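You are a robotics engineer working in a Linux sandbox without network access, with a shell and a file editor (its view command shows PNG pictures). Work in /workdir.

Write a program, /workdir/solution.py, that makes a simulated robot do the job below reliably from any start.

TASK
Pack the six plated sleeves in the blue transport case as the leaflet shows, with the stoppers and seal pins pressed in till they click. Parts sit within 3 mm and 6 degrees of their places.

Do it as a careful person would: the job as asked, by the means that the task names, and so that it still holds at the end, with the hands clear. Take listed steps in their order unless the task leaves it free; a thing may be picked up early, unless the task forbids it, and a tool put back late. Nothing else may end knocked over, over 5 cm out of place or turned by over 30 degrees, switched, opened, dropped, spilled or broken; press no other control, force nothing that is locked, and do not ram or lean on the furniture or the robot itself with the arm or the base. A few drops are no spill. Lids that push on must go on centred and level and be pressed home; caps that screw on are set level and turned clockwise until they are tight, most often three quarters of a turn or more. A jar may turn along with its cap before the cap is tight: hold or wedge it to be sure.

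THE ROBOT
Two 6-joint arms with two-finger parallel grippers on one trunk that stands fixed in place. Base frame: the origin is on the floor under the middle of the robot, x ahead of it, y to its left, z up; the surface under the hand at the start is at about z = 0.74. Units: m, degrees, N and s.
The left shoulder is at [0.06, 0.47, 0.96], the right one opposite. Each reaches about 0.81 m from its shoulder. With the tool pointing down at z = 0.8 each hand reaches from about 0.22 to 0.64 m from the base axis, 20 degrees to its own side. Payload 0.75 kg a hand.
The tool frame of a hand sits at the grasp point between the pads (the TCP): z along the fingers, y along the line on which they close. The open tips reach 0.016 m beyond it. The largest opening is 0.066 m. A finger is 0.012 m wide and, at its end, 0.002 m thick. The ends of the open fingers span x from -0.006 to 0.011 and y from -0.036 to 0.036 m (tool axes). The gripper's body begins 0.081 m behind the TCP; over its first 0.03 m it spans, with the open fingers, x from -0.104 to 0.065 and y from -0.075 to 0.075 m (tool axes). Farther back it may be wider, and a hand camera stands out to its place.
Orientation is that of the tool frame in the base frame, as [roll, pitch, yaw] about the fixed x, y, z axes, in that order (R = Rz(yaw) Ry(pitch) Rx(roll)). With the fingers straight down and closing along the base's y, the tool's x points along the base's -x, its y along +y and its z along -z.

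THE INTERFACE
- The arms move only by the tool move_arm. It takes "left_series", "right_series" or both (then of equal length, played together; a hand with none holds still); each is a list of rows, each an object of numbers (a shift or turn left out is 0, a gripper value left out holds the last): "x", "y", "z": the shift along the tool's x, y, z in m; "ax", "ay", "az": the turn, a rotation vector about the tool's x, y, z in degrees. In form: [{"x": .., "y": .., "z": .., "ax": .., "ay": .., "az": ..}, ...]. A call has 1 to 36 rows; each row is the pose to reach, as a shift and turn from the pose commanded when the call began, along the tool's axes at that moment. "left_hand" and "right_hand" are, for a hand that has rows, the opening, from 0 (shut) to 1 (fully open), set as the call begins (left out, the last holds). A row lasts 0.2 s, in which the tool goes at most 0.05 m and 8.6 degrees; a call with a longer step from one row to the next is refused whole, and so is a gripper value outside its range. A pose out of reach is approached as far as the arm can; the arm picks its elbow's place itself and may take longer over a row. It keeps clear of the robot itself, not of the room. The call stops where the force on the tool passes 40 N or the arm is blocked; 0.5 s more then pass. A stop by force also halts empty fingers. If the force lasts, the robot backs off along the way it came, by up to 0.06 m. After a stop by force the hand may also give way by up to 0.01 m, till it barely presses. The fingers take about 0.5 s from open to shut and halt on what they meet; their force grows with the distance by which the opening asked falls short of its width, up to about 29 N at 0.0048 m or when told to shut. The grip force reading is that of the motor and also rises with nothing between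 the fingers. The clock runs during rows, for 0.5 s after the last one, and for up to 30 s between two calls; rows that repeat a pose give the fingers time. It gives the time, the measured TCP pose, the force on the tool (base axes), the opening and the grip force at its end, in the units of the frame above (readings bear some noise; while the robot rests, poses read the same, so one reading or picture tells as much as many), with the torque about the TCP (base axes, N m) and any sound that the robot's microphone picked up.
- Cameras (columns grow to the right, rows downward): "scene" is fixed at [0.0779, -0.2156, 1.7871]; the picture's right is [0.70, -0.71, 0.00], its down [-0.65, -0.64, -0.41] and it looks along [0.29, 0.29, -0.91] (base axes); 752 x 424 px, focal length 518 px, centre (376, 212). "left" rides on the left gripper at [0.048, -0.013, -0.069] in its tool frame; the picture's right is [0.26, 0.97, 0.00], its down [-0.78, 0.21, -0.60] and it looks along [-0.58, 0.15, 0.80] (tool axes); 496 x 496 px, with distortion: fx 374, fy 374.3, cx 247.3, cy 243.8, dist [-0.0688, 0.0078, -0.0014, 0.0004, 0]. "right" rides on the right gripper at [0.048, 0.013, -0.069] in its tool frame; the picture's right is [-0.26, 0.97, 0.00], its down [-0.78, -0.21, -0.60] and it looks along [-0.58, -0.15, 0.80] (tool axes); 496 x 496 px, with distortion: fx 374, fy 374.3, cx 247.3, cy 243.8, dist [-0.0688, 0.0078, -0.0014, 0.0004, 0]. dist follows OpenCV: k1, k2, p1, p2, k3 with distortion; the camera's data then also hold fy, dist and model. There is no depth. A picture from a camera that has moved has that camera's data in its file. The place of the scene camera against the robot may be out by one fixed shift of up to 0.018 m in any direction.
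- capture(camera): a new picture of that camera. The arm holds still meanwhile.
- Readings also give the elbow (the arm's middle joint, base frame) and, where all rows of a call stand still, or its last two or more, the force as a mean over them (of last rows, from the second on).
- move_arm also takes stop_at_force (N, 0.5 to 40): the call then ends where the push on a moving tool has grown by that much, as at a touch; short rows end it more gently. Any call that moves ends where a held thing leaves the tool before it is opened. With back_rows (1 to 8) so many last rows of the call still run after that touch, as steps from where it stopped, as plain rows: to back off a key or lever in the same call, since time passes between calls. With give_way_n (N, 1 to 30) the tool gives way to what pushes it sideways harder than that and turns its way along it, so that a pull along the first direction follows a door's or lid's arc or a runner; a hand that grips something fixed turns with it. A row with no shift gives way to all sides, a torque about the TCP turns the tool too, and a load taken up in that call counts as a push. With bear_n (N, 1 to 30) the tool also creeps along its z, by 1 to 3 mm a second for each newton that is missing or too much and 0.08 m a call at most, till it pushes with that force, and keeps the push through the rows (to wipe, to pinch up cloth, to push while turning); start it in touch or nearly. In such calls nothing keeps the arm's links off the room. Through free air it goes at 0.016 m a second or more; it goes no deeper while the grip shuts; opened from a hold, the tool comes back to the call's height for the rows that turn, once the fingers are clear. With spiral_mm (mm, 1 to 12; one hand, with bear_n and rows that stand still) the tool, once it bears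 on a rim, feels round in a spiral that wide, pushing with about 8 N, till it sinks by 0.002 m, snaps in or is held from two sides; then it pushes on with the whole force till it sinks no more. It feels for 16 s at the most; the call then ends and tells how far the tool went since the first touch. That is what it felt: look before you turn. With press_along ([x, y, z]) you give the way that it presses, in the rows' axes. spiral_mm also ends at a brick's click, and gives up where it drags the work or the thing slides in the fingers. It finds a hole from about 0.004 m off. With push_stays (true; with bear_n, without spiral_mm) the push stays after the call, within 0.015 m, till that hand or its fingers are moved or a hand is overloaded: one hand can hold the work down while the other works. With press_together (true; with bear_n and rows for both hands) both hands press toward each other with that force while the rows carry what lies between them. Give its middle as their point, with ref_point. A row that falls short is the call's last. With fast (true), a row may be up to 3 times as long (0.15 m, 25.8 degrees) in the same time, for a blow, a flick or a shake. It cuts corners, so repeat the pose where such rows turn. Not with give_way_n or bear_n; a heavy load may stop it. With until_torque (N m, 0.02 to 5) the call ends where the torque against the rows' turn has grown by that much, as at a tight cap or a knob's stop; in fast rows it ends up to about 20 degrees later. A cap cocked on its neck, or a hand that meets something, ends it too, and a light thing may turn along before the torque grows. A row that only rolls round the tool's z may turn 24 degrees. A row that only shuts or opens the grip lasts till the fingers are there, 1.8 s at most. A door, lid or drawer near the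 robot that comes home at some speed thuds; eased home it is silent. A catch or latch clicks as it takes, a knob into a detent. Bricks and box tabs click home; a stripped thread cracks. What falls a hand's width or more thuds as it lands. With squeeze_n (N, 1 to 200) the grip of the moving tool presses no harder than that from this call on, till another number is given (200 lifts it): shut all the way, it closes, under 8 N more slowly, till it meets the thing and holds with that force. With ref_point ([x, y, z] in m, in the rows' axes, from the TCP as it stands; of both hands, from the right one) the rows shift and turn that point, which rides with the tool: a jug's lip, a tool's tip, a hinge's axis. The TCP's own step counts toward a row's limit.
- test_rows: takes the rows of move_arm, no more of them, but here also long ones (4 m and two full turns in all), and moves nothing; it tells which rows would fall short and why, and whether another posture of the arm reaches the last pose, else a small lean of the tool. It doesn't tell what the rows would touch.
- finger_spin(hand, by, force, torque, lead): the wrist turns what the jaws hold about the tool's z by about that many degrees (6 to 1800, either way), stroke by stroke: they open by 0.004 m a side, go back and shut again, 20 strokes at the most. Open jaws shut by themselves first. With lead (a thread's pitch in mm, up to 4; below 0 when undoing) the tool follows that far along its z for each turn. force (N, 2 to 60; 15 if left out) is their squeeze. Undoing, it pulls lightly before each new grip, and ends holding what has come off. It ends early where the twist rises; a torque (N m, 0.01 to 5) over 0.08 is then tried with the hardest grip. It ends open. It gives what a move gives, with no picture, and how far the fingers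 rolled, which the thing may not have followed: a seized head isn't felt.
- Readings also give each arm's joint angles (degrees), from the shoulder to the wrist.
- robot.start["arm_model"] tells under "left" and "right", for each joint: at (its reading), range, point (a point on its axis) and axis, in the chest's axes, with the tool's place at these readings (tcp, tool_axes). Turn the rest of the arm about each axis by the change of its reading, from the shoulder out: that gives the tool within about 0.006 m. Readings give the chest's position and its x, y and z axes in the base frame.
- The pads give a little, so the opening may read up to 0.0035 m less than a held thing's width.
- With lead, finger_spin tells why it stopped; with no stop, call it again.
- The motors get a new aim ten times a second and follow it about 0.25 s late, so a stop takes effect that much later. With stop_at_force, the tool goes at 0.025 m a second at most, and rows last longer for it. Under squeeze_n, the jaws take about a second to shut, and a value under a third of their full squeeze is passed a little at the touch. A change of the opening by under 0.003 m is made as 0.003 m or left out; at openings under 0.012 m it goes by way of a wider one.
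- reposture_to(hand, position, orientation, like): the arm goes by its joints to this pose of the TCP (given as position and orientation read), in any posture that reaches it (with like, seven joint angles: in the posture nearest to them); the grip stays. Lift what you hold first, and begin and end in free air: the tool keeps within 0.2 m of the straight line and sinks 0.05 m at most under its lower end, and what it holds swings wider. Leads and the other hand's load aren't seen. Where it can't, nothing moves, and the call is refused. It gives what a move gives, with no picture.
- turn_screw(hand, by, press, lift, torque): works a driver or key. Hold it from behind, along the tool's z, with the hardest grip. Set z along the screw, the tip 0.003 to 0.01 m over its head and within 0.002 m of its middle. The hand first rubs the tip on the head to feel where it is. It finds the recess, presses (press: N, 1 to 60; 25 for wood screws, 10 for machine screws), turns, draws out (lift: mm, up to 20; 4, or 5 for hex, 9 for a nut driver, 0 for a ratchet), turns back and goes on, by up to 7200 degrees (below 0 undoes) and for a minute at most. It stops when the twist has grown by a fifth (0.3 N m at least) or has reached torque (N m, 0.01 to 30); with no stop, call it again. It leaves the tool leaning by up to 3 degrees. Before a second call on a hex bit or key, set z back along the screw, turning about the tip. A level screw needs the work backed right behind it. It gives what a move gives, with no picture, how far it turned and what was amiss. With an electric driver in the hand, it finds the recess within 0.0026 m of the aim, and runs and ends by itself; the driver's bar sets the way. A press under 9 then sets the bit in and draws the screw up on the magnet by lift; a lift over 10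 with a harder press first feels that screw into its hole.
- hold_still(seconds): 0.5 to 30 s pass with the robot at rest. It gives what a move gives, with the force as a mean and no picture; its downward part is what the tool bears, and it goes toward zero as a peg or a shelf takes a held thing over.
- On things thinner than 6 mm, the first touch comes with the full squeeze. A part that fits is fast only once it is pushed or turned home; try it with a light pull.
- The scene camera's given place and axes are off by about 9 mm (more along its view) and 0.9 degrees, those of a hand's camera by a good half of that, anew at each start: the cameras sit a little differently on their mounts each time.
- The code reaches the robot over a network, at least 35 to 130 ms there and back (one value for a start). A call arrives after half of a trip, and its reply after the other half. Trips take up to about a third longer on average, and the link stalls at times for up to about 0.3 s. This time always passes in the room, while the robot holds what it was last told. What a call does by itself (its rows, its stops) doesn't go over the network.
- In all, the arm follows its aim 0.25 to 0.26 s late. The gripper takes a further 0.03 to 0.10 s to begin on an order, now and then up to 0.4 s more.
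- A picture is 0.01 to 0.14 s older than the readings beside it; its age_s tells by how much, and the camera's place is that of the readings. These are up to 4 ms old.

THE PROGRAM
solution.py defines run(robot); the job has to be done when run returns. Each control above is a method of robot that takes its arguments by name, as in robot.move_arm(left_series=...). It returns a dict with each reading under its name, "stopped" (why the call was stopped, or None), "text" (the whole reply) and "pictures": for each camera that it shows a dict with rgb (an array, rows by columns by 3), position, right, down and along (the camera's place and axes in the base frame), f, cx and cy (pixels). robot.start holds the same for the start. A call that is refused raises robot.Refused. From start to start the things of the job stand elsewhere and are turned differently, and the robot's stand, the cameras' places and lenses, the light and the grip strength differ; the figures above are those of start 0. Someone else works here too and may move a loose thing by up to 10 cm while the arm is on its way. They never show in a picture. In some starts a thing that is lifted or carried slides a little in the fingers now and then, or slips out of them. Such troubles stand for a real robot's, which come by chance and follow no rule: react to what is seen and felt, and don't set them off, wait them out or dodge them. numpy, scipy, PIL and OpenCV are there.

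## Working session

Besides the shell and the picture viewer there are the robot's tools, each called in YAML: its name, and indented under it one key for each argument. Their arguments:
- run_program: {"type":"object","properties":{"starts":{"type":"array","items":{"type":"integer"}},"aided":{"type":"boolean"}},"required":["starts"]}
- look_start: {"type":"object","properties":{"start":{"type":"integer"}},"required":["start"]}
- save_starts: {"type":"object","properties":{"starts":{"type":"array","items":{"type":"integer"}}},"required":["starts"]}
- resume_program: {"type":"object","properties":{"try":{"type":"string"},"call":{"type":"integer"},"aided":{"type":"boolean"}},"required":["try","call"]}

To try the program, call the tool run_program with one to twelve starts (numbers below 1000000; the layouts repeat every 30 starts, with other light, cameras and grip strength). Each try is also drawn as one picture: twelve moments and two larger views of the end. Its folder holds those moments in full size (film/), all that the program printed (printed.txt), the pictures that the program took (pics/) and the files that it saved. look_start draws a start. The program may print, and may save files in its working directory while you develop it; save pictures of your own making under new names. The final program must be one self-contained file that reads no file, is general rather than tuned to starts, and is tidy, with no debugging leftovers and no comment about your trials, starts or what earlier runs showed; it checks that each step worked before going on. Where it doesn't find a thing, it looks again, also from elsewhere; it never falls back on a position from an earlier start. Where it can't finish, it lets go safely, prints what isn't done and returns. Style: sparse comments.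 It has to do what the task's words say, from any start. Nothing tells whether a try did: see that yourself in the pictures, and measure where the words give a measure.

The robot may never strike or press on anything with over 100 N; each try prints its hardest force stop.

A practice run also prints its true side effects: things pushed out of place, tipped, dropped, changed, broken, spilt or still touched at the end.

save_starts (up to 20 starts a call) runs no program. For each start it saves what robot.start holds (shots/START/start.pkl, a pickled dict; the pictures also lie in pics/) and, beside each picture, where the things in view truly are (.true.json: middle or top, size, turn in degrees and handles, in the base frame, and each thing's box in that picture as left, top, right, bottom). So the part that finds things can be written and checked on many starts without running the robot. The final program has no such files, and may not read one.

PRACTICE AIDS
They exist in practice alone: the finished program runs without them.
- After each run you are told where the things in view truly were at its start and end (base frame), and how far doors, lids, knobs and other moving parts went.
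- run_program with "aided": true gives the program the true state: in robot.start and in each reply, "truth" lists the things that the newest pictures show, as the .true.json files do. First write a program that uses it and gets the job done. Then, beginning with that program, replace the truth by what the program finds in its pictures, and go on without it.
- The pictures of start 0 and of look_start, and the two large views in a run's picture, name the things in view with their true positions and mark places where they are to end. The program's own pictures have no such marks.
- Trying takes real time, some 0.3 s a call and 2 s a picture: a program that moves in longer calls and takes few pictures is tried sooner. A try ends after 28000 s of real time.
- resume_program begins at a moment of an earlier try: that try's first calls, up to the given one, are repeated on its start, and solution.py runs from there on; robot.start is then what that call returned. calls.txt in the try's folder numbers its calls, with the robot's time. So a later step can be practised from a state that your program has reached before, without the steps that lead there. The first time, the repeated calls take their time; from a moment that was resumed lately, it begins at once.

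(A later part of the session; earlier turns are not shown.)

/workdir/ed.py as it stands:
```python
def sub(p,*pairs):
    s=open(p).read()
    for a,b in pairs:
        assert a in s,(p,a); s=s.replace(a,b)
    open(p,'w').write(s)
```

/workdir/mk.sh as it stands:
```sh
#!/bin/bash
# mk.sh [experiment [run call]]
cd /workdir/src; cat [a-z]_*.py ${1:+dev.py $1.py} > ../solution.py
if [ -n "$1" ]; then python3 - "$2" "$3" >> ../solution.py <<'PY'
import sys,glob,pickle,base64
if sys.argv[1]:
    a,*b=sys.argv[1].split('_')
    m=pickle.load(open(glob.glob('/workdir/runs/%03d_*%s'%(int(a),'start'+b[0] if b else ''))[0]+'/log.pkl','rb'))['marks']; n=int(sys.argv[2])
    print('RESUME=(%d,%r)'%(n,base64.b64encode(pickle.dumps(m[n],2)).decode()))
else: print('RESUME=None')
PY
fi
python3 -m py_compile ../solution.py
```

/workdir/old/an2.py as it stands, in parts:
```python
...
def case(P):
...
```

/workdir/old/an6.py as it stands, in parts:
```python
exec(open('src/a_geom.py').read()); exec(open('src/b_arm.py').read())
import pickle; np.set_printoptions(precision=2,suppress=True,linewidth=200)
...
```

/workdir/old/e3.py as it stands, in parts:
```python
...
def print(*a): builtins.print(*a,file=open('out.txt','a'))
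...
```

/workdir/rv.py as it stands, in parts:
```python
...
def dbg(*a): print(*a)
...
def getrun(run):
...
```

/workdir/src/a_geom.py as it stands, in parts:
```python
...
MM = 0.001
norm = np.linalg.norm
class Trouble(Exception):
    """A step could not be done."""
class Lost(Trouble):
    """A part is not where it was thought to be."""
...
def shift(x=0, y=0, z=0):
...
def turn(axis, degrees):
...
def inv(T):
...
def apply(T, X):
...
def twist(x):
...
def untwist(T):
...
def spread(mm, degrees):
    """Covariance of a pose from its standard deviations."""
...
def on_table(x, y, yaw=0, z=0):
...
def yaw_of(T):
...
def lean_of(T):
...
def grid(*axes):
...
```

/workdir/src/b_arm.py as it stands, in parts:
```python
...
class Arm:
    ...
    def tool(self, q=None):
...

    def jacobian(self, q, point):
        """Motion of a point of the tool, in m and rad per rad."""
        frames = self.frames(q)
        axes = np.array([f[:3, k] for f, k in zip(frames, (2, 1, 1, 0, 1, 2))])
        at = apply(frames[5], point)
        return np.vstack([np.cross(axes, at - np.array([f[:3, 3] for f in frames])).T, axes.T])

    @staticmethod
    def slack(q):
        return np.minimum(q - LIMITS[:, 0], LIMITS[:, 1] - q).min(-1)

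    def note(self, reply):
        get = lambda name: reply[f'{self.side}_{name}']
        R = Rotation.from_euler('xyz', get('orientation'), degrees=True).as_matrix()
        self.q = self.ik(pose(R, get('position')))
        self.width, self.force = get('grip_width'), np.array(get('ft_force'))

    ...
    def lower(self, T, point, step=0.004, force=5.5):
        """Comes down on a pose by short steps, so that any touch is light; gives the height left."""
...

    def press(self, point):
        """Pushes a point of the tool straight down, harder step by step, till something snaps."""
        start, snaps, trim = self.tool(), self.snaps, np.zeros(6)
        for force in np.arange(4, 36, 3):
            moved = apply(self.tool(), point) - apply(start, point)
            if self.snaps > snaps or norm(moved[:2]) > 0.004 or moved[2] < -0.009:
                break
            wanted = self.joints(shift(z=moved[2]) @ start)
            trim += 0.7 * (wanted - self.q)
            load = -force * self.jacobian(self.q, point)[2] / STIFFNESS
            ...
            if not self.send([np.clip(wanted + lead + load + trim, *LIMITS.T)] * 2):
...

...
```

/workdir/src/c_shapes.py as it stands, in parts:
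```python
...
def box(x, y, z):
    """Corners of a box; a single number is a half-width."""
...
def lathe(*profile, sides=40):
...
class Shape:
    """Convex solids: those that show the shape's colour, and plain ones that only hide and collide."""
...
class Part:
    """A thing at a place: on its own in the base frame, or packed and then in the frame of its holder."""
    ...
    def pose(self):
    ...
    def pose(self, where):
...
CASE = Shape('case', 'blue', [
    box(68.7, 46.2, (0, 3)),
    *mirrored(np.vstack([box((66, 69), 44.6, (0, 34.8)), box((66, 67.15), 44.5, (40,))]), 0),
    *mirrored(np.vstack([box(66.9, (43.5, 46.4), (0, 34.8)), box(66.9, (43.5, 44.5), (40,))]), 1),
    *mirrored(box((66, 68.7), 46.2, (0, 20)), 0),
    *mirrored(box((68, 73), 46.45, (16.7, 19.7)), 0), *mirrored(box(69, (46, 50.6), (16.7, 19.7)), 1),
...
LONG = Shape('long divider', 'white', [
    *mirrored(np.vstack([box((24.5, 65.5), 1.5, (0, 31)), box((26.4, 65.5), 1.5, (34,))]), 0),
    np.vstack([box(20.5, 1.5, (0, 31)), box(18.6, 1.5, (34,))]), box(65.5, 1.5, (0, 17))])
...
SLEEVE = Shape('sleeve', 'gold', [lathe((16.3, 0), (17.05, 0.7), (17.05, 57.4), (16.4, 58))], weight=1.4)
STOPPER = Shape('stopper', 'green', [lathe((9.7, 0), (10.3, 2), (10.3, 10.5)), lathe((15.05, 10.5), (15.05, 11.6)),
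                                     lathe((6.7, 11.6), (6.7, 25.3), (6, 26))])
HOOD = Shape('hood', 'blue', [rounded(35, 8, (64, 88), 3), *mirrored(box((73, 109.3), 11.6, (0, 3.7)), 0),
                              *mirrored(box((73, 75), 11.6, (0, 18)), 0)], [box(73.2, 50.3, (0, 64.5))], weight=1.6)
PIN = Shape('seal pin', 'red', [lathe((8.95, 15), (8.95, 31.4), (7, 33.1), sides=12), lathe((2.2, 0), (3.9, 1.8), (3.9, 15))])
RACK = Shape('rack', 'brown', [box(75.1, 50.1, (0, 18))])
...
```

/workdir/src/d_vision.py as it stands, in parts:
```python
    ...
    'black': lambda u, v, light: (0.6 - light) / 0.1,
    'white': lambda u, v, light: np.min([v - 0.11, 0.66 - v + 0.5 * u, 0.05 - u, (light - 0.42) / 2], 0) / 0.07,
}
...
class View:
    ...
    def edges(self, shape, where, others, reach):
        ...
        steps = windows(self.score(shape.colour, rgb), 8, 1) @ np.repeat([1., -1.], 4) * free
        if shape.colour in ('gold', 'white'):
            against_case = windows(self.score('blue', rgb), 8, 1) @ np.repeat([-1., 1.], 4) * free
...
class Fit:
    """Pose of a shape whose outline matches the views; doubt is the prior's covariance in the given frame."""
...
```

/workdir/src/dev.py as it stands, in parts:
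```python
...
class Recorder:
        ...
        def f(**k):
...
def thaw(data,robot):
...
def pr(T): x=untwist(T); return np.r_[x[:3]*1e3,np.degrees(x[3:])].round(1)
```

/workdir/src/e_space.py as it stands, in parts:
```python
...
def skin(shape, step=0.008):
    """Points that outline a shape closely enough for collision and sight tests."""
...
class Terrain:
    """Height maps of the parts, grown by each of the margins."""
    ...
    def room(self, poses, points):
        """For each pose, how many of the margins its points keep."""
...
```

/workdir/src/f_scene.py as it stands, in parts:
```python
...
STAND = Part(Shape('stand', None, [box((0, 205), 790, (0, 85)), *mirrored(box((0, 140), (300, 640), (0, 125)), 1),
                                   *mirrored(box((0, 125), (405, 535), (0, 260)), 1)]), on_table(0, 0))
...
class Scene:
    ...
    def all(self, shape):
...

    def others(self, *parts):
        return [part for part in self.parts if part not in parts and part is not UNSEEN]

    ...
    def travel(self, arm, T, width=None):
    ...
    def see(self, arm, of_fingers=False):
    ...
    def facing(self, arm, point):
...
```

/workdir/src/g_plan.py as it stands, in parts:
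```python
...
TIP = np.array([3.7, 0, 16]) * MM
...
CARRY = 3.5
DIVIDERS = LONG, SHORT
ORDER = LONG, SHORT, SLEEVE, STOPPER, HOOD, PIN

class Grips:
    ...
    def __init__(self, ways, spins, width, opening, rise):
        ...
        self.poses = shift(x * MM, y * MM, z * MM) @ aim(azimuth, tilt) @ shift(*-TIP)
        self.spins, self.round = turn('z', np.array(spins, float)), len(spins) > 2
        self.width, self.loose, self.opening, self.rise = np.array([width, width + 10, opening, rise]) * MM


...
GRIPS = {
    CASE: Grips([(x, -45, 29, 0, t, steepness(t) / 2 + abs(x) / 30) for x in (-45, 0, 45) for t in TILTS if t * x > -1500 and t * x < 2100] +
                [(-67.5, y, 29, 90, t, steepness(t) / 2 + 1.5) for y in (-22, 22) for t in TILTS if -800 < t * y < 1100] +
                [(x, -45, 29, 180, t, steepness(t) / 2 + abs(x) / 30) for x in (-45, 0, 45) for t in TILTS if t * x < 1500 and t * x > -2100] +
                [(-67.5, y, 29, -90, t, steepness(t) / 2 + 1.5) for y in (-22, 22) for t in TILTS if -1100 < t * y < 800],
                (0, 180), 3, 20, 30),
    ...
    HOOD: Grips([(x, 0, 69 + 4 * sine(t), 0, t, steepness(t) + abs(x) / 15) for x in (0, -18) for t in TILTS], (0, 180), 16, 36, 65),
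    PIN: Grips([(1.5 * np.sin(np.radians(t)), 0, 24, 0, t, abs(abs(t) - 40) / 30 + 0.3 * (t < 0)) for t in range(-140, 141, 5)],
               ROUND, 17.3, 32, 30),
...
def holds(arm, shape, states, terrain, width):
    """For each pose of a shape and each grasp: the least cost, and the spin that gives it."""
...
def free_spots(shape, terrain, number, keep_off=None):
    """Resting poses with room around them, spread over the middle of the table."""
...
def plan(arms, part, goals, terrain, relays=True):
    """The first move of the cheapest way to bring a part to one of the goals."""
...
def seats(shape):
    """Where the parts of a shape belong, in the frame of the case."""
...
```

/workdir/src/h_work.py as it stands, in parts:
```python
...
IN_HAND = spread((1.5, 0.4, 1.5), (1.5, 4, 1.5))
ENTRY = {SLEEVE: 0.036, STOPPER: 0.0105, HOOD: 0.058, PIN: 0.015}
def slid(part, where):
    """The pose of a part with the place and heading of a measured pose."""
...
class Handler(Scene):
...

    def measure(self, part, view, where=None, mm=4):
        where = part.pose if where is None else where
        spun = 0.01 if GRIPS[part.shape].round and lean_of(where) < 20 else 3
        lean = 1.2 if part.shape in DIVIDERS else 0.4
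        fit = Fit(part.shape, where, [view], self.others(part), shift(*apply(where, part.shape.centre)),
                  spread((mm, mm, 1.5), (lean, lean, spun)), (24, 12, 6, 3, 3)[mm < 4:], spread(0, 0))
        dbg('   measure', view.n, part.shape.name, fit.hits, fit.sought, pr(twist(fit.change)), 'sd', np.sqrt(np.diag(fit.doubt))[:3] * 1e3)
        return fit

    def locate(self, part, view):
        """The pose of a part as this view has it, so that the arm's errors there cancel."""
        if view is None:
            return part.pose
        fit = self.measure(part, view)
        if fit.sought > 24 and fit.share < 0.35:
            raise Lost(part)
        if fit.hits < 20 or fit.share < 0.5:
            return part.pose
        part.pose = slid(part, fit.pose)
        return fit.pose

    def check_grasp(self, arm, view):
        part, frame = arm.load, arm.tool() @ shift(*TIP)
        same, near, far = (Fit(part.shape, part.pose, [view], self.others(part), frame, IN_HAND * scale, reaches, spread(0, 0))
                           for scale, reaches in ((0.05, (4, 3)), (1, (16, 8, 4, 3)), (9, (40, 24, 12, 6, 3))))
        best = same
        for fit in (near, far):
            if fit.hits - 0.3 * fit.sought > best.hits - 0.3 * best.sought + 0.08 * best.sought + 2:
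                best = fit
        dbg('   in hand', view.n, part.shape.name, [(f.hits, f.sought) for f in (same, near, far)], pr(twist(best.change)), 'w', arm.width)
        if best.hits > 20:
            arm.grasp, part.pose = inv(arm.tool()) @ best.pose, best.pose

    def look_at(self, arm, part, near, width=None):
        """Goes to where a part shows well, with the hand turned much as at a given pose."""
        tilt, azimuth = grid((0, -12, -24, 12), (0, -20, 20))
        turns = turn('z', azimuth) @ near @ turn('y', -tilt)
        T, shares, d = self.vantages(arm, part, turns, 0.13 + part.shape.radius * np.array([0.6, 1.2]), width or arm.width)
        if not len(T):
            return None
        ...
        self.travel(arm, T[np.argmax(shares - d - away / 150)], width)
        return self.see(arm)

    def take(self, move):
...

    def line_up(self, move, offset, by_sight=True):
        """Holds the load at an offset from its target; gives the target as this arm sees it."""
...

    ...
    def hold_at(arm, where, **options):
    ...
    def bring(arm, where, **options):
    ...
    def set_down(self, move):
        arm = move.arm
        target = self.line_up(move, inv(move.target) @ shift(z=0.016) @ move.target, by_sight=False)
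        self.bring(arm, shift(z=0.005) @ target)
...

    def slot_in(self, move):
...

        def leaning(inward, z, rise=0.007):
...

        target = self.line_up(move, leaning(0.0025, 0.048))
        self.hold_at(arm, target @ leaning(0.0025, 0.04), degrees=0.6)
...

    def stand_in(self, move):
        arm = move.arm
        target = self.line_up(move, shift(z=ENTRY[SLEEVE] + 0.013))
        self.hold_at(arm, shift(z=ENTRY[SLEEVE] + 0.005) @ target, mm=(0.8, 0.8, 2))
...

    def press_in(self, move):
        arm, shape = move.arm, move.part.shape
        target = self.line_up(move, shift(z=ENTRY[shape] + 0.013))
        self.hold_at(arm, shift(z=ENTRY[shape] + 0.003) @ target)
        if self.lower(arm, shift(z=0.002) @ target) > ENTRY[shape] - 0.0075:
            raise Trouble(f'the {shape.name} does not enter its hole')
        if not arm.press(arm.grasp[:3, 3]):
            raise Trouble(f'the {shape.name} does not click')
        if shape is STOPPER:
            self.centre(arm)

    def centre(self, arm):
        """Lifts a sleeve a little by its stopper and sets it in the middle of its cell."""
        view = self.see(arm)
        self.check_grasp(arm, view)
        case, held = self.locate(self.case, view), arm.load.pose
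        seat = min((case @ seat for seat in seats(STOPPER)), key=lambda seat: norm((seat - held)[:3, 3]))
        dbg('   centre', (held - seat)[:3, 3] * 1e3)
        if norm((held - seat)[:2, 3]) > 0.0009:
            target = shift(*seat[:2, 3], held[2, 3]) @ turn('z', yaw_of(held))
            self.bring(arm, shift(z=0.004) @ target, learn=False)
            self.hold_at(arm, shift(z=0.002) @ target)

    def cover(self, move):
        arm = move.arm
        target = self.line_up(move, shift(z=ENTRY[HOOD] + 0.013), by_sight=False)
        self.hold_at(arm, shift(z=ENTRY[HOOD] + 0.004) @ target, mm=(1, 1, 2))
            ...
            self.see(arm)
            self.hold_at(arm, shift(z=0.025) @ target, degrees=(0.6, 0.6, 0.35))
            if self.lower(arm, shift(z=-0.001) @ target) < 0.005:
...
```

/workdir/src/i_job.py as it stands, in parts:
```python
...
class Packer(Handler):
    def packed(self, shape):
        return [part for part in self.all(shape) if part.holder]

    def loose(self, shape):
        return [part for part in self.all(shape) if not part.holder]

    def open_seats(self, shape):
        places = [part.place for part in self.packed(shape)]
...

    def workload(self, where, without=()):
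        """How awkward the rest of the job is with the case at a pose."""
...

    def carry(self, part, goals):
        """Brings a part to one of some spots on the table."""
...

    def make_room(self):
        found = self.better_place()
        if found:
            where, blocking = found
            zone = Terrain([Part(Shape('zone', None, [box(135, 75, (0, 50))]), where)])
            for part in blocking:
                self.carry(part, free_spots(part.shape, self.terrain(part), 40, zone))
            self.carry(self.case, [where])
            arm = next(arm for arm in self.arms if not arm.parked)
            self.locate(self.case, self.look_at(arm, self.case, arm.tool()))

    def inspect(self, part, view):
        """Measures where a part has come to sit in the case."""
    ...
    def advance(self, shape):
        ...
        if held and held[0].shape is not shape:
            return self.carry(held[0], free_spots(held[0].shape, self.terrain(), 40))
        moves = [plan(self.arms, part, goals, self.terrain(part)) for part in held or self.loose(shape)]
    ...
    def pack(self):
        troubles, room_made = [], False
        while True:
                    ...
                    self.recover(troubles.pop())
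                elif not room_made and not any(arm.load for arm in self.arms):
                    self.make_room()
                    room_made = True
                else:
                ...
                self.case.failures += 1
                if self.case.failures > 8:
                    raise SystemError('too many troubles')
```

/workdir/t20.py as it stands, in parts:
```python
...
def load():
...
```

```bash
cd /workdir && python3 - <<'EOF'
from ed import sub
sub('src/c_shapes.py',
("STOPPER = Shape(", "BORE = Shape('bore', 'dark', [lathe((11, 56.9), (11, 57))])\nSTOPPER = Shape("),
("PIN = Shape(", "CLOSED = Shape('case', 'blue', [s / MM for s in CASE.solids] + [s / MM + [0, 0, 20] for s in HOOD.solids], [HOOD.plain[0] / MM + [0, 0, 20]])\nPIN = Shape("))
sub('src/d_vision.py',
("    'white': lambda", "    'dark': lambda u, v, light: (0.33 - light) / 0.1,\n    'white': lambda"),
("if shape.colour in ('gold', 'white'):","if shape.colour in ('gold', 'white', 'red'):"))
sub('src/b_arm.py',
("def press(self, point):","def press(self, point, depth):"),
("moved[2] < -0.009","moved[2] < -depth"))
sub('src/g_plan.py',
("abs(abs(t) - 40) / 30 + 0.3 * (t < 0))","abs(abs(t) - 40) / 30 + 2.5 * (-60 < t < 0))"),
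("ORDER = LONG,","SMALL = SLEEVE, STOPPER, PIN\nORDER = LONG,"))
s=open('src/h_work.py').read()
a=s.index('    def measure(self'); b=s.index('    def look_at(self')
s=s[:a]+'''    def measure(self, part, view, where=None, mm=4):
        where, shape, others = part.pose if where is None else where, part.shape, self.others(part)
        spun = 0.01 if shape in SMALL and lean_of(where) < 20 else 3
        lean = 1.2 if shape in DIVIDERS else 0.4
        if shape is SLEEVE and part.holder:
            shape = BORE
        elif shape is CASE and self.packed(HOOD):
            shape, others = CLOSED, self.others(part, *self.packed(HOOD))
        fit = Fit(shape, where, [view], others, shift(*apply(where, shape.centre)),
                  spread((mm, mm, 1.5), (lean, lean, spun)), (24, 12, 6, 3, 3)[mm < 4:], spread(0, 0))
        dbg('   measure', view.n, shape.name, fit.hits, fit.sought, pr(twist(fit.change)), 'sd', np.sqrt(np.diag(fit.doubt))[:3] * 1e3)
        return fit

    def locate(self, part, view):
        """The pose of a part as this view has it, so that the arm's errors there cancel."""
        if view is None:
            return part.pose
        where = self.locate(part.holder, view) @ part.place if part.holder else part.pose
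        fit = self.measure(part, view, where)
        if fit.sought > 24 and fit.share < 0.35:
            raise Lost(part)
        if fit.hits < 14 or fit.share < 0.5:
            return where
        part.pose = slid(part, fit.pose)
        return fit.pose

    def check_grasp(self, arm, view):
        part, frame = arm.load, arm.tool() @ shift(*TIP)
        same, near, far = (Fit(part.shape, part.pose, [view], self.others(part), frame, IN_HAND * scale, reaches, spread(0, 0))
                           for scale, reaches in ((0.05, (4, 3)), (1, (16, 8, 4, 3)), (9, (40, 24, 12, 6, 3))))
        best = same
        for fit, least in ((near, 2), (far, 7)):
            if fit.hits - 0.3 * fit.sought > best.hits - 0.22 * best.sought + least:
                best = fit
        dbg('   in hand', view.n, part.shape.name, [(f.hits, f.sought) for f in (same, near, far)], pr(twist(best.change)), 'w', arm.width)
        if best.hits > 20:
            arm.grasp, part.pose = inv(arm.tool()) @ best.pose, best.pose

'''+s[b:]
a=s.index('    def line_up(self'); b=s.index('    @staticmethod\n    def hold_at')
s=s[:a]+'''    def line_up(self, move, offset, guide=None):
        """Holds the load at an offset from its target; gives the target as this arm sees it on the guiding part."""
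        arm, target = move.arm, move.target
        seat, planned = guide and inv(guide.pose) @ target, target @ move.grasp
        self.travel(arm, target @ offset @ inv(arm.grasp))
        for _ in range(3):
            view = self.see(arm)
            self.check_grasp(arm, view)
            if guide:
                target = self.locate(guide, view) @ seat
                move.target = guide.pose @ seat
            if move.part.shape in SMALL:
                target = target @ turn('z', yaw_of(inv(target) @ planned @ arm.grasp))
            off = untwist(inv(target @ offset) @ arm.load.pose)
            dbg('   off', pr(twist(off)))
            if norm(off[:2]) < 0.003 and norm(off[3:]) < 0.04:
                break
            self.hold_at(arm, target @ offset, tries=3)
        return target

'''+s[b:]
a=s.index('    def press_in(self'); b=s.index('    def centre(self')
s=s[:a]+'''    def press_in(self, move):
        """After each miss it looks again and aims a little aside, since the parts are too light to feel along."""
        arm, part = move.arm, move.part
        inside, pitch = (0.005, 0.0005) if part.shape is STOPPER else (0.013, 0.0011)
        guide = self.case if part.shape is PIN else min(self.packed(SLEEVE), key=lambda s: norm((s.pose - move.target)[:2, 3]))
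        for k in 5 * (part.failures % 3) + np.arange(5):
            target = self.line_up(move, shift(z=ENTRY[part.shape] + 0.013), guide)
            # A push drifts away from the shoulder.
            inward = apply(turn('z', self.facing(arm, target[:3, 3])), [-0.0005, 0, 0])
            target = shift(*inward + apply(turn('z', 137.5 * k), [pitch * np.sqrt(k), 0, 0])) @ target
            self.hold_at(arm, shift(z=ENTRY[part.shape] + 0.003) @ target)
            left = self.lower(arm, shift(z=0.002) @ target) + 0.002
            dbg('   HOP', part.shape.name, k, '%.1f' % (left * 1e3))
            if left < inside and arm.press(arm.grasp[:3, 3], left + 0.005):
                return self.centre(arm) if part.shape is STOPPER else None
        raise Trouble(f'the {part.shape.name} does not click in')

'''+s[b:]
open('src/h_work.py','w').write(s)
sub('src/h_work.py',
("@ move.target, by_sight=False)","@ move.target)"),
("leaning(0.0025, 0.048))","leaning(0.0025, 0.048), self.case)"),
("shift(z=ENTRY[SLEEVE] + 0.013))","shift(z=ENTRY[SLEEVE] + 0.013), self.case)"),
("shift(z=ENTRY[HOOD] + 0.013), by_sight=False)","shift(z=ENTRY[HOOD] + 0.013))"),
("self.bring(arm, shift(z=0.004) @ target, learn=False)\n            self.hold_at(arm, shift(z=0.002) @ target)","self.bring(arm, shift(z=0.006) @ target, learn=False)\n            self.hold_at(arm, shift(z=0.002) @ target)"),
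("            self.see(arm)\n            self.hold_at(arm, shift(z=0.025)","            self.hold_at(arm, shift(z=0.025)"))
sub('src/g_plan.py',("self.spins, self.round = turn('z', np.array(spins, float)), len(spins) > 2","self.spins = turn('z', np.array(spins, float))"))
sub('src/i_job.py',('''    def packed(self, shape):
        return [part for part in self.all(shape) if part.holder]

    def loose(self, shape):
        return [part for part in self.all(shape) if not part.holder]

''',''))
sub('src/f_scene.py',('''    def others(self, *parts):''','''    def packed(self, shape):
        return [part for part in self.all(shape) if part.holder]

    def loose(self, shape):
        return [part for part in self.all(shape) if not part.holder]

    def others(self, *parts):'''))
s=open('src/i_job.py').read()
a=s.index('    def workload(self'); b=s.index('    def carry(self')
s=s[:a]+'''    def stages(self, where, without=()):
        """Each step to come, with its goals and its terrain, were the case at a pose."""
        inside = [Part(CASE, where)]
        for k, shape in enumerate(ORDER):
            goals = [where @ seat for seat in seats(shape)]
            if len(self.packed(shape)) < len(goals):
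                around = [part for part in self.others(self.case, *without) if not part.holder and part.shape not in ORDER[:k + 1]]
                yield shape, goals, Terrain([STAND] + around + inside)
            inside += [Part(shape, goal) for goal in goals]

    def efforts(self, shape, poses, terrain, width):
        return np.array([holds(arm, shape, poses, terrain, width)[0] for arm in self.arms])

    def workload(self, where, covered=()):
        """How awkward the rest of the job is with the case at a pose, and which parts it would cover or shut in."""
        total, blocked = 0, list(covered)
        for shape, goals, terrain in self.stages(where, covered):
            grips, waiting = GRIPS[shape], [part for part in self.loose(shape) if part not in covered]
            costs = self.efforts(shape, goals, terrain, grips.loose) + grips.cost
            if waiting:
                picks = self.efforts(shape, [part.pose for part in waiting], terrain, grips.opening)
                if shape in DIVIDERS and np.isfinite(picks.max(1)).any():
                    costs += picks.max(1, keepdims=True)
                blocked += [part for part, cost in zip(waiting, picks.min((0, 2))) if shape in SMALL and cost > 5]
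            total += costs.min((0, 2)).max() * (2 if shape in (STOPPER, PIN) else 1)
        return total + 1.3 * CARRY * len(blocked), blocked

    def best_place(self):
        """Where the case is best packed, and the small parts that have to make way."""
        limit, blocked = self.workload(self.case.pose)
        best, limit = (self.case.pose, blocked), limit - 1.5 * CARRY
        dbg('  workload', limit + 1.5 * CARRY, [p.shape.name for p in blocked])
        if limit < 6 or self.packed(LONG):
            return best
        x, y, yaw = grid(np.arange(0.4, 0.55, 0.015), np.arange(-0.18, 0.19, 0.02), range(30, 151, 15))
        T, points = on_table(x, y, yaw, 0.002), skin(CASE, 0.012)
        small = [part for shape in SMALL for part in self.loose(shape)]
        keep = self.terrain(self.case, *small).room(T, points) > 2
        T, x, y, yaw = T[keep], x[keep], y[keep], yaw[keep]
        hit = np.array([Terrain([part]).room(T, points) < 3 for part in small]).T
        rank = 1.3 * CARRY * hit.sum(1) + ((x - 0.4) / 0.06) ** 2 + (y / 0.12) ** 2 + ((yaw - 90) / 50) ** 2
        for i in np.argsort(rank)[:30]:
            where, aside = shift(z=-0.002) @ T[i], (y[i] / 0.12) ** 2
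            if 1.3 * CARRY * hit[i].sum() + aside + 5 < limit:
                cost, blocked = self.workload(where, [part for part, h in zip(small, hit[i]) if h])
                if cost + aside < limit and plan(self.arms, self.case, [where], self.terrain(self.case, *blocked)):
                    best, limit = (where, blocked), cost + aside
        dbg('  better', best[0][:2, 3], yaw_of(best[0]), [p.shape.name for p in best[1]], limit)
        return best

    def handy_spots(self, part, where):
        """Free spots from which a part will be easy to pack, with the case at a pose."""
        shape, grips = part.shape, GRIPS[part.shape]
        zone = Terrain([Part(Shape('zone', None, [box(135, 75, (0, 50))]), where)])
        spots = free_spots(shape, self.terrain(part), 100, zone)
        for goals, terrain in (stage[1:] for stage in self.stages(where) if stage[0] is shape and spots):
            costs = self.efforts(shape, spots, terrain, grips.opening)
            costs += np.minimum(self.efforts(shape, goals, terrain, grips.loose).min(1, keepdims=True) + grips.cost, 8)
            spots = [spots[i] for i in np.argsort(costs.min((0, 2)))[:25]]
        return spots

'''+s[b:]
a=s.index('    def make_room(self'); b=s.index('    def inspect(self')
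s=s[:a]+'''    def make_room(self):
        where, blocked = self.best_place()
        for part in blocked:
            spots = self.handy_spots(part, where)
            if spots and plan(self.arms, part, spots, self.terrain(part)):
                self.carry(part, spots)
        if where is not self.case.pose:
            self.carry(self.case, [where])
            arm = next(arm for arm in self.arms if not arm.parked)
            self.locate(self.case, self.look_at(arm, self.case, arm.tool()))

'''+s[b:]
open('src/i_job.py','w').write(s)
sub('src/i_job.py',
("troubles, room_made = [], False","troubles, prepared = [], None"),
("elif not room_made and not any","elif prepared is not shape and not any"),
("room_made = True","prepared = shape"),
("self.case.failures > 8","self.case.failures > 14"),
("self.carry(held[0], free_spots(held[0].shape, self.terrain(), 40))","self.carry(held[0], self.handy_spots(held[0], self.case.pose))"))
EOF
cat > t18.py <<'EOF'
from rv import *
import time
for st in (2,4):
    M=getrun('21_%d'%st)['marks']
    for n in (min(M),[k for k in M if k>300][0]):
        S=thaw(M[n],None); t=time.time(); w,b=S.best_place(); print(st,n,time.time()-t)
        for p in b:
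            sp=S.handy_spots(p,w); m=plan(S.arms,p,sp,S.terrain(p)); print(p.shape.name,p.centre,m and (m.cost,m.target[:3,3]),time.time()-t)
EOF
python3 t18.py
```

```text
  workload inf ['stopper']
  better [0.45 0.1 ] 105.00000000000001 [] 7.801466449468233
2 108 6.581788539886475
  workload 13.973123798028242 ['seal pin', 'seal pin']
2 315 0.21143007278442383
seal pin [0.36 0.19 0.75] (np.float64(6.935035850879151), array([ 0.36, -0.12,  0.75])) 0.41104578971862793
seal pin [0.29 0.09 0.75] (np.float64(5.957218403719217), array([0.3 , 0.04, 0.75])) 0.578916072845459
  workload inf []
  better [0.45 0.02] 90.0 ['seal pin'] 15.985728669375375
4 109 6.518784523010254
seal pin [0.35 0.02 0.75] (np.float64(10.293995217792832), array([0.34, 0.1 , 0.75])) 6.814250946044922
  workload 10.680320450406391 ['seal pin']
4 308 0.23136115074157715
seal pin [0.35 0.02 0.75] None 0.4906647205352783
```

```bash
cd /workdir && python3 - <<'EOF'
from ed import sub
sub('src/i_job.py',("if where is not self.case.pose:","if norm(where - self.case.pose) > 0.01:"))
EOF
./mk.sh e10; free -m
```

```text
               total        used        free      shared  buff/cache   available
Mem:            3984         361        3458          13         391        3623
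Swap:              0           0           0
```

run_program:
  starts: [2,4,5,7,9,11,12]
  aided: true

```text
start 2: the program ran to its end; ended at 1605 s after 898 calls; force stops 0; side effects: pack pin0 on the floor; picture: runs/023_start2/film.png
truly, at the start (base frame, m): transport case middle [0.506, 0.115, 0.76], turned -39.0 degrees; long divider middle [0.6, 0.33, 0.765], turned -90.0 degrees; short divider middle [0.53, 0.33, 0.765], turned -90.0 degrees; short divider middle [0.565, 0.33, 0.765], turned -90.0 degrees; plated sleeve middle [0.385, 0.364, 0.769], turned -162.0 degrees; plated sleeve middle [0.477, 0.447, 0.769], turned 125.0 degrees; plated sleeve middle [0.462, 0.339, 0.769], turned -37.0 degrees; plated sleeve middle [0.653, 0.285, 0.769], turned -134.0 degrees; plated sleeve middle [0.394, 0.268, 0.769], turned 170.0 degrees; plated sleeve middle [0.302, 0.196, 0.769], turned -127.0 degrees; clear hood middle [0.613, -0.231, 0.784], turned -128.0 degrees; green stopper middle [0.621, -0.038, 0.753], turned 11.0 degrees; green stopper middle [0.404, -0.092, 0.753], turned 174.0 degrees; green stopper middle [0.369, -0.04, 0.753], turned 158.0 degrees; green stopper middle [0.546, -0.072, 0.753], turned -157.0 degrees; green stopper middle [0.659, 0.077, 0.753], turned 29.0 degrees
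truly, at the end (base frame, m): transport case middle [0.448, 0.095, 0.76], turned -75.0 degrees; long divider middle [0.448, 0.095, 0.761], turned -75.0 degrees; short divider middle [0.454, 0.074, 0.761], turned 15.0 degrees; plated sleeve middle [0.415, 0.134, 0.773], turned 172.0 degrees; plated sleeve middle [0.438, 0.045, 0.773], turned 90.0 degrees; plated sleeve middle [0.458, 0.142, 0.773], turned -40.0 degrees; plated sleeve middle [0.48, 0.059, 0.773], turned 139.0 degrees; plated sleeve middle [0.428, 0.089, 0.773], turned -118.0 degrees; clear hood middle [0.448, 0.094, 0.804], turned -75.0 degrees; green stopper middle [0.415, 0.134, 0.805], turned 38.0 degrees; green stopper middle [0.48, 0.059, 0.805], turned 179.0 degrees; green stopper middle [0.469, 0.101, 0.805], turned 168.0 degrees; green stopper middle [0.438, 0.045, 0.805], turned -141.0 degrees; green stopper middle [0.458, 0.142, 0.805], turned -61.0 degrees; green stopper middle [0.428, 0.089, 0.805], turned -15.0 degrees; seal pin middle [0.422, 0.188, 0.766], turned 61.0 degrees
SystemError: the case is nowhere to be seen

start 4: the program ran to its end; ended at 1473 s after 854 calls; force stops 0; side effects: none; picture: runs/023_start4/film.png
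truly, at the start (base frame, m): transport case middle [0.512, -0.071, 0.76], turned -168.0 degrees; long divider middle [0.582, 0.214, 0.765], turned -108.0 degrees; short divider middle [0.516, 0.235, 0.765], turned -108.0 degrees; short divider middle [0.549, 0.224, 0.765], turned -108.0 degrees; plated sleeve middle [0.421, 0.183, 0.769], turned -74.0 degrees; plated sleeve middle [0.583, 0.09, 0.769], turned 105.0 degrees; plated sleeve middle [0.342, 0.208, 0.769], turned 20.0 degrees; plated sleeve middle [0.29, -0.02, 0.769], turned 78.0 degrees; plated sleeve middle [0.407, 0.125, 0.769], turned -18.0 degrees; plated sleeve middle [0.381, 0.279, 0.769], turned 103.0 degrees; clear hood middle [0.669, -0.318, 0.784], turned 25.0 degrees; green stopper middle [0.306, 0.142, 0.753], turned -83.0 degrees; green stopper middle [0.357, -0.129, 0.753], turned -84.0 degrees; green stopper middle [0.379, -0.27, 0.753], turned 117.0 degrees; green stopper middle [0.497, -0.228, 0.753], turned -51.0 degrees; green stopper middle [0.394, -0.2, 0.753], turned -5.0 degrees
truly, at the end (base frame, m): transport case middle [0.45, 0.01, 0.76], turned -91.0 degrees; long divider middle [0.45, 0.01, 0.761], turned -91.0 degrees; short divider middle [0.45, 0.032, 0.761], turned -1.0 degrees; short divider middle [0.45, -0.013, 0.761], turned -1.0 degrees; plated sleeve middle [0.427, 0.008, 0.773], turned -98.0 degrees; plated sleeve middle [0.427, -0.035, 0.773], turned 75.0 degrees; plated sleeve middle [0.473, -0.036, 0.773], turned -25.0 degrees; plated sleeve middle [0.428, 0.055, 0.773], turned 92.0 degrees; plated sleeve middle [0.474, 0.055, 0.773], turned 11.0 degrees; plated sleeve middle [0.473, 0.01, 0.773], turned 36.0 degrees; clear hood middle [0.45, 0.01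, 0.804], turned 89.0 degrees; green stopper middle [0.428, 0.055, 0.805], turned -105.0 degrees; green stopper middle [0.427, 0.008, 0.805], turned -118.0 degrees; green stopper middle [0.474, 0.055, 0.805], turned 25.0 degrees; green stopper middle [0.427, -0.035, 0.805], turned -32.0 degrees; green stopper middle [0.473, 0.01, 0.805], turned -88.0 degrees

start 5: the program ran to its end; ended at 1412 s after 837 calls; force stops 0; side effects: none; picture: runs/023_start5/film.png
truly, at the start (base frame, m): transport case middle [0.545, 0.001, 0.76], turned 88.0 degrees; long divider middle [0.582, 0.306, 0.765], turned -96.0 degrees; short divider middle [0.513, 0.313, 0.765], turned -96.0 degrees; short divider middle [0.548, 0.309, 0.765], turned -96.0 degrees; plated sleeve middle [0.407, 0.173, 0.769], turned -162.0 degrees; plated sleeve middle [0.566, 0.447, 0.769], turned 8.0 degrees; plated sleeve middle [0.307, 0.354, 0.769], turned 99.0 degrees; plated sleeve middle [0.608, 0.168, 0.769], turned 10.0 degrees; plated sleeve middle [0.474, 0.164, 0.769], turned 74.0 degrees; plated sleeve middle [0.29, 0.165, 0.769], turned 174.0 degrees; clear hood middle [0.57, -0.24, 0.784], turned -90.0 degrees; green stopper middle [0.352, -0.206, 0.753], turned 113.0 degrees; green stopper middle [0.293, -0.187, 0.753], turned -22.0 degrees; green stopper middle [0.388, -0.062, 0.753], turned -80.0 degrees; green stopper middle [0.486, -0.338, 0.753], turned 96.0 degrees; green stopper middle [0.31, -0.3, 0.753], turned -116.0 degrees
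truly, at the end (base frame, m): transport case middle [0.477, 0.038, 0.76], turned 60.0 degrees; long divider middle [0.477, 0.038, 0.761], turned -120.0 degrees; short divider middle [0.466, 0.019, 0.761], turned -30.0 degrees; short divider middle [0.488, 0.058, 0.761], turned -30.0 degrees; plated sleeve middle [0.458, 0.052, 0.773], turned 153.0 degrees; plated sleeve middle [0.435, 0.011, 0.773], turned -40.0 degrees; plated sleeve middle [0.498, 0.028, 0.773], turned -176.0 degrees; plated sleeve middle [0.518, 0.066, 0.773], turned -3.0 degrees; plated sleeve middle [0.48, 0.089, 0.773], turned 77.0 degrees; plated sleeve middle [0.474, -0.011, 0.773], turned -87.0 degrees; clear hood middle [0.477, 0.039, 0.804], turned -120.0 degrees; green stopper middle [0.458, 0.052, 0.805], turned 15.0 degrees; green stopper middle [0.498, 0.028, 0.805], turned -133.0 degrees; green stopper middle [0.435, 0.011, 0.805], turned -94.0 degrees; green stopper middle [0.474, -0.011, 0.805], turned 85.0 degrees; green stopper middle [0.518, 0.066, 0.805], turned 91.0 degrees

start 7: the program ran to its end; ended at 1121 s after 666 calls; force stops 0; side effects: none; picture: runs/023_start7/film.png
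truly, at the start (base frame, m): transport case middle [0.498, 0.08, 0.76], turned 85.0 degrees; long divider middle [0.618, 0.357, 0.765], turned -97.0 degrees; short divider middle [0.548, 0.366, 0.765], turned -97.0 degrees; short divider middle [0.583, 0.361, 0.765], turned -97.0 degrees; plated sleeve middle [0.411, 0.287, 0.769], turned -82.0 degrees; plated sleeve middle [0.603, 0.22, 0.769], turned 131.0 degrees; plated sleeve middle [0.303, 0.322, 0.769], turned 169.0 degrees; plated sleeve middle [0.333, 0.257, 0.769], turned -135.0 degrees; plated sleeve middle [0.476, 0.346, 0.769], turned -146.0 degrees; plated sleeve middle [0.629, 0.492, 0.769], turned 75.0 degrees; clear hood middle [0.615, -0.213, 0.784], turned -52.0 degrees; green stopper middle [0.347, -0.021, 0.753], turned -166.0 degrees; green stopper middle [0.431, -0.248, 0.753], turned -1.0 degrees; green stopper middle [0.462, -0.067, 0.753], turned 79.0 degrees; green stopper middle [0.423, -0.169, 0.753], turned 120.0 degrees; green stopper middle [0.599, 0.084, 0.753], turned 23.0 degrees
truly, at the end (base frame, m): transport case middle [0.502, 0.078, 0.76], turned 86.0 degrees; long divider middle [0.502, 0.078, 0.761], turned -94.0 degrees; short divider middle [0.504, 0.1, 0.761], turned -4.0 degrees; short divider middle [0.501, 0.055, 0.761], turned -4.0 degrees; plated sleeve middle [0.484, 0.125, 0.773], turned -97.0 degrees; plated sleeve middle [0.477, 0.035, 0.773], turned 95.0 degrees; plated sleeve middle [0.525, 0.076, 0.773], turned -154.0 degrees; plated sleeve middle [0.522, 0.032, 0.773], turned -14.0 degrees; plated sleeve middle [0.483, 0.077, 0.773], turned -177.0 degrees; plated sleeve middle [0.529, 0.121, 0.773], turned 37.0 degrees; clear hood middle [0.615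, -0.213, 0.784], turned -52.0 degrees; green stopper middle [0.483, 0.077, 0.805], turned -146.0 degrees; green stopper middle [0.525, 0.076, 0.805], turned 33.0 degrees; green stopper middle [0.477, 0.035, 0.805], turned 55.0 degrees; green stopper middle [0.522, 0.032, 0.805], turned -136.0 degrees; green stopper middle [0.529, 0.121, 0.805], turned 33.0 degrees
SystemError: no way to pack the hood

start 9: the program ran to its end; ended at 1026 s after 631 calls; force stops 0; side effects: none; picture: runs/023_start9/film.png
truly, at the start (base frame, m): transport case middle [0.461, 0.087, 0.76], turned -92.0 degrees; long divider middle [0.624, 0.329, 0.765], turned -90.0 degrees; short divider middle [0.554, 0.329, 0.765], turned -90.0 degrees; short divider middle [0.589, 0.329, 0.765], turned -90.0 degrees; plated sleeve middle [0.633, 0.199, 0.769], turned -69.0 degrees; plated sleeve middle [0.323, 0.464, 0.769], turned -126.0 degrees; plated sleeve middle [0.411, 0.459, 0.769], turned 162.0 degrees; plated sleeve middle [0.308, 0.347, 0.769], turned -58.0 degrees; plated sleeve middle [0.329, 0.275, 0.769], turned -99.0 degrees; plated sleeve middle [0.386, 0.387, 0.769], turned 157.0 degrees; clear hood middle [0.692, -0.255, 0.784], turned -47.0 degrees; green stopper middle [0.414, 0.297, 0.753], turned 4.0 degrees; green stopper middle [0.627, 0.088, 0.753], turned 93.0 degrees; green stopper middle [0.333, 0.167, 0.753], turned 30.0 degrees; green stopper middle [0.568, 0.134, 0.753], turned 12.0 degrees; green stopper middle [0.29, -0.072, 0.753], turned -18.0 degrees
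truly, at the end (base frame, m): transport case middle [0.464, 0.084, 0.76], turned -92.0 degrees; long divider middle [0.464, 0.084, 0.761], turned -92.0 degrees; short divider middle [0.465, 0.106, 0.761], turned -2.0 degrees; short divider middle [0.463, 0.062, 0.761], turned -2.0 degrees; plated sleeve middle [0.485, 0.039, 0.773], turned -59.0 degrees; plated sleeve middle [0.487, 0.083, 0.773], turned -121.0 degrees; plated sleeve middle [0.441, 0.085, 0.773], turned 128.0 degrees; plated sleeve middle [0.44, 0.039, 0.773], turned -37.0 degrees; plated sleeve middle [0.489, 0.128, 0.773], turned -96.0 degrees; plated sleeve middle [0.443, 0.13, 0.773], turned 133.0 degrees; clear hood middle [0.692, -0.255, 0.784], turned -47.0 degrees; green stopper middle [0.441, 0.085, 0.805], turned -16.0 degrees; green stopper middle [0.487, 0.083, 0.805], turned 57.0 degrees; green stopper middle [0.443, 0.13, 0.805], turned 39.0 degrees; green stopper middle [0.44, 0.039, 0.805], turned 18.0 degrees; green stopper middle [0.489, 0.128, 0.805], turned 32.0 degrees
SystemError: no way to pack the hood

start 11: the program ran to its end; ended at 1470 s after 838 calls; force stops 0; side effects: none; picture: runs/023_start11/film.png
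truly, at the start (base frame, m): transport case middle [0.458, -0.016, 0.76], turned -95.0 degrees; long divider middle [0.606, 0.255, 0.765], turned -98.0 degrees; short divider middle [0.537, 0.266, 0.765], turned -98.0 degrees; short divider middle [0.572, 0.261, 0.765], turned -98.0 degrees; plated sleeve middle [0.456, 0.325, 0.769], turned -43.0 degrees; plated sleeve middle [0.36, 0.095, 0.769], turned 162.0 degrees; plated sleeve middle [0.726, 0.264, 0.769], turned 46.0 degrees; plated sleeve middle [0.422, 0.232, 0.769], turned -102.0 degrees; plated sleeve middle [0.462, 0.138, 0.769], turned 171.0 degrees; plated sleeve middle [0.297, 0.071, 0.769], turned -151.0 degrees; clear hood middle [0.601, -0.315, 0.784], turned -91.0 degrees; green stopper middle [0.604, 0.002, 0.753], turned 172.0 degrees; green stopper middle [0.505, -0.328, 0.753], turned 19.0 degrees; green stopper middle [0.348, -0.16, 0.753], turned -74.0 degrees; green stopper middle [0.41, -0.211, 0.753], turned -58.0 degrees; green stopper middle [0.579, 0.127, 0.753], turned -41.0 degrees
truly, at the end (base frame, m): transport case middle [0.439, 0.012, 0.76], turned -74.0 degrees; long divider middle [0.439, 0.013, 0.761], turned -74.0 degrees; short divider middle [0.433, 0.034, 0.761], turned 16.0 degrees; short divider middle [0.445, -0.009, 0.761], turned 16.0 degrees; plated sleeve middle [0.406, 0.05, 0.773], turned -80.0 degrees; plated sleeve middle [0.473, -0.026, 0.773], turned 165.0 degrees; plated sleeve middle [0.432, -0.035, 0.773], turned 16.0 degrees; plated sleeve middle [0.461, 0.017, 0.773], turned -108.0 degrees; plated sleeve middle [0.449, 0.061, 0.773], turned -172.0 degrees; plated sleeve middle [0.418, 0.004, 0.773], turned -152.0 degrees; clear hood middle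 [0.439, 0.013, 0.804], turned -74.0 degrees; green stopper middle [0.449, 0.061, 0.805], turned -130.0 degrees; green stopper middle [0.473, -0.026, 0.805], turned 90.0 degrees; green stopper middle [0.406, 0.05, 0.805], turned -118.0 degrees; green stopper middle [0.432, -0.035, 0.805], turned -41.0 degrees; green stopper middle [0.418, 0.004, 0.805], turned -65.0 degrees

start 12: the program ran to its end; ended at 1386 s after 812 calls; force stops 0; side effects: none; picture: runs/023_start12/film.png
truly, at the start (base frame, m): transport case middle [0.5, 0.13, 0.76], turned -90.0 degrees; long divider middle [0.583, 0.408, 0.765], turned -97.0 degrees; short divider middle [0.513, 0.417, 0.765], turned -97.0 degrees; short divider middle [0.548, 0.412, 0.765], turned -97.0 degrees; plated sleeve middle [0.356, 0.306, 0.769], turned -178.0 degrees; plated sleeve middle [0.742, 0.372, 0.769], turned -179.0 degrees; plated sleeve middle [0.352, 0.231, 0.769], turned 66.0 degrees; plated sleeve middle [0.343, 0.553, 0.769], turned -149.0 degrees; plated sleeve middle [0.411, -0.055, 0.769], turned 77.0 degrees; plated sleeve middle [0.585, 0.255, 0.769], turned 97.0 degrees; clear hood middle [0.554, -0.141, 0.784], turned -101.0 degrees; green stopper middle [0.616, 0.107, 0.753], turned -81.0 degrees; green stopper middle [0.431, -0.153, 0.753], turned -167.0 degrees; green stopper middle [0.334, -0.089, 0.753], turned 109.0 degrees; green stopper middle [0.301, 0.053, 0.753], turned -79.0 degrees; green stopper middle [0.367, -0.174, 0.753], turned -52.0 degrees
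truly, at the end (base frame, m): transport case middle [0.508, 0.126, 0.76], turned -90.0 degrees; long divider middle [0.508, 0.126, 0.761], turned 91.0 degrees; short divider middle [0.508, 0.103, 0.761], turned -180.0 degrees; short divider middle [0.508, 0.149, 0.761], turned -180.0 degrees; plated sleeve middle [0.487, 0.125, 0.773], turned 146.0 degrees; plated sleeve middle [0.53, 0.126, 0.773], turned 108.0 degrees; plated sleeve middle [0.486, 0.171, 0.773], turned 73.0 degrees; plated sleeve middle [0.487, 0.079, 0.773], turned 98.0 degrees; plated sleeve middle [0.531, 0.081, 0.773], turned 89.0 degrees; plated sleeve middle [0.531, 0.172, 0.773], turned 94.0 degrees; clear hood middle [0.509, 0.125, 0.804], turned -90.0 degrees; green stopper middle [0.487, 0.125, 0.805], turned -32.0 degrees; green stopper middle [0.53, 0.126, 0.805], turned -128.0 degrees; green stopper middle [0.487, 0.079, 0.805], turned 130.0 degrees; green stopper middle [0.531, 0.172, 0.805], turned -17.0 degrees; green stopper middle [0.531, 0.081, 0.805], turned -43.0 degrees
SystemError: no way to pack the seal pin
```

```bash
cd /workdir; ./st.sh 23; for s in 2 4 5 7 9 11 12; do echo $s $(grep HOP runs/023_start$s/out.txt | awk '{printf "%s%s:%s ", substr($2,1,2), $(NF-1), $NF}'); done
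```

```text
-- 023_start2 snaps 7 ['end real 1772 cpu 52 [']
   better [0.45 0.1 ] 105.00000000000001 [] 7.779941177630713 
   TROUBLE 824 lost sight of the case 
   [call 855] None ['heard: thud, thud'] 
   SystemError: the case is nowhere to be seen 
-- 023_start4 snaps 8 ['end real 1630 cpu 46 [']
   better [0.45 0.02] 90.0 ['seal pin'] 15.95790013872042 
   TROUBLE 195 the long divider does not slide in 
-- 023_start5 snaps 8 ['end real 1581 cpu 45 [']
   better [0.48 0.04] 59.99999999999999 [] 12.673537621074292 
-- 023_start7 snaps 6 ['end real 1199 cpu 34 [']
   SystemError: no way to pack the hood 
-- 023_start9 snaps 6 ['end real 1102 cpu 31 [']
   SystemError: no way to pack the hood 
-- 023_start11 snaps 8 ['end real 1617 cpu 47 [']
   better [0.43 0.02] 105.00000000000001 [] 11.836205491138152 
-- 023_start12 snaps 7 ['end real 1476 cpu 50 [']
   better [0.5  0.13] 89.22569246492972 ['seal pin', 'seal pin'] 12.291707899675778 
   SystemError: no way to pack the seal pin 
2 st0:2.2 st0:1.4 st0:1.4 st0:2.9 st0:1.8 st0:2.7 se0:10.7 se0:15.3
4 st0:1.5 st0:2.2 st0:1.9 st0:2.5 st0:2.4 st0:2.2 se0:9.8 se0:12.8
5 st0:2.7 st0:2.2 st0:1.4 st0:2.0 st0:1.8 st0:2.8 se0:11.4 se0:12.0
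7 st0:2.4 st0:2.6 st0:1.7 st0:2.1 st0:2.1 st0:2.1
9 st0:2.1 st0:2.3 st0:1.9 st0:2.6 st0:1.9 st0:2.6
11 st0:1.4 st0:1.9 st0:1.4 st0:1.3 st0:2.3 st0:1.7 se0:10.5 se0:6.0
12 st0:2.7 st0:2.9 st0:2.4 st0:1.5 st0:1.5 st0:1.6 se0:11.4
```

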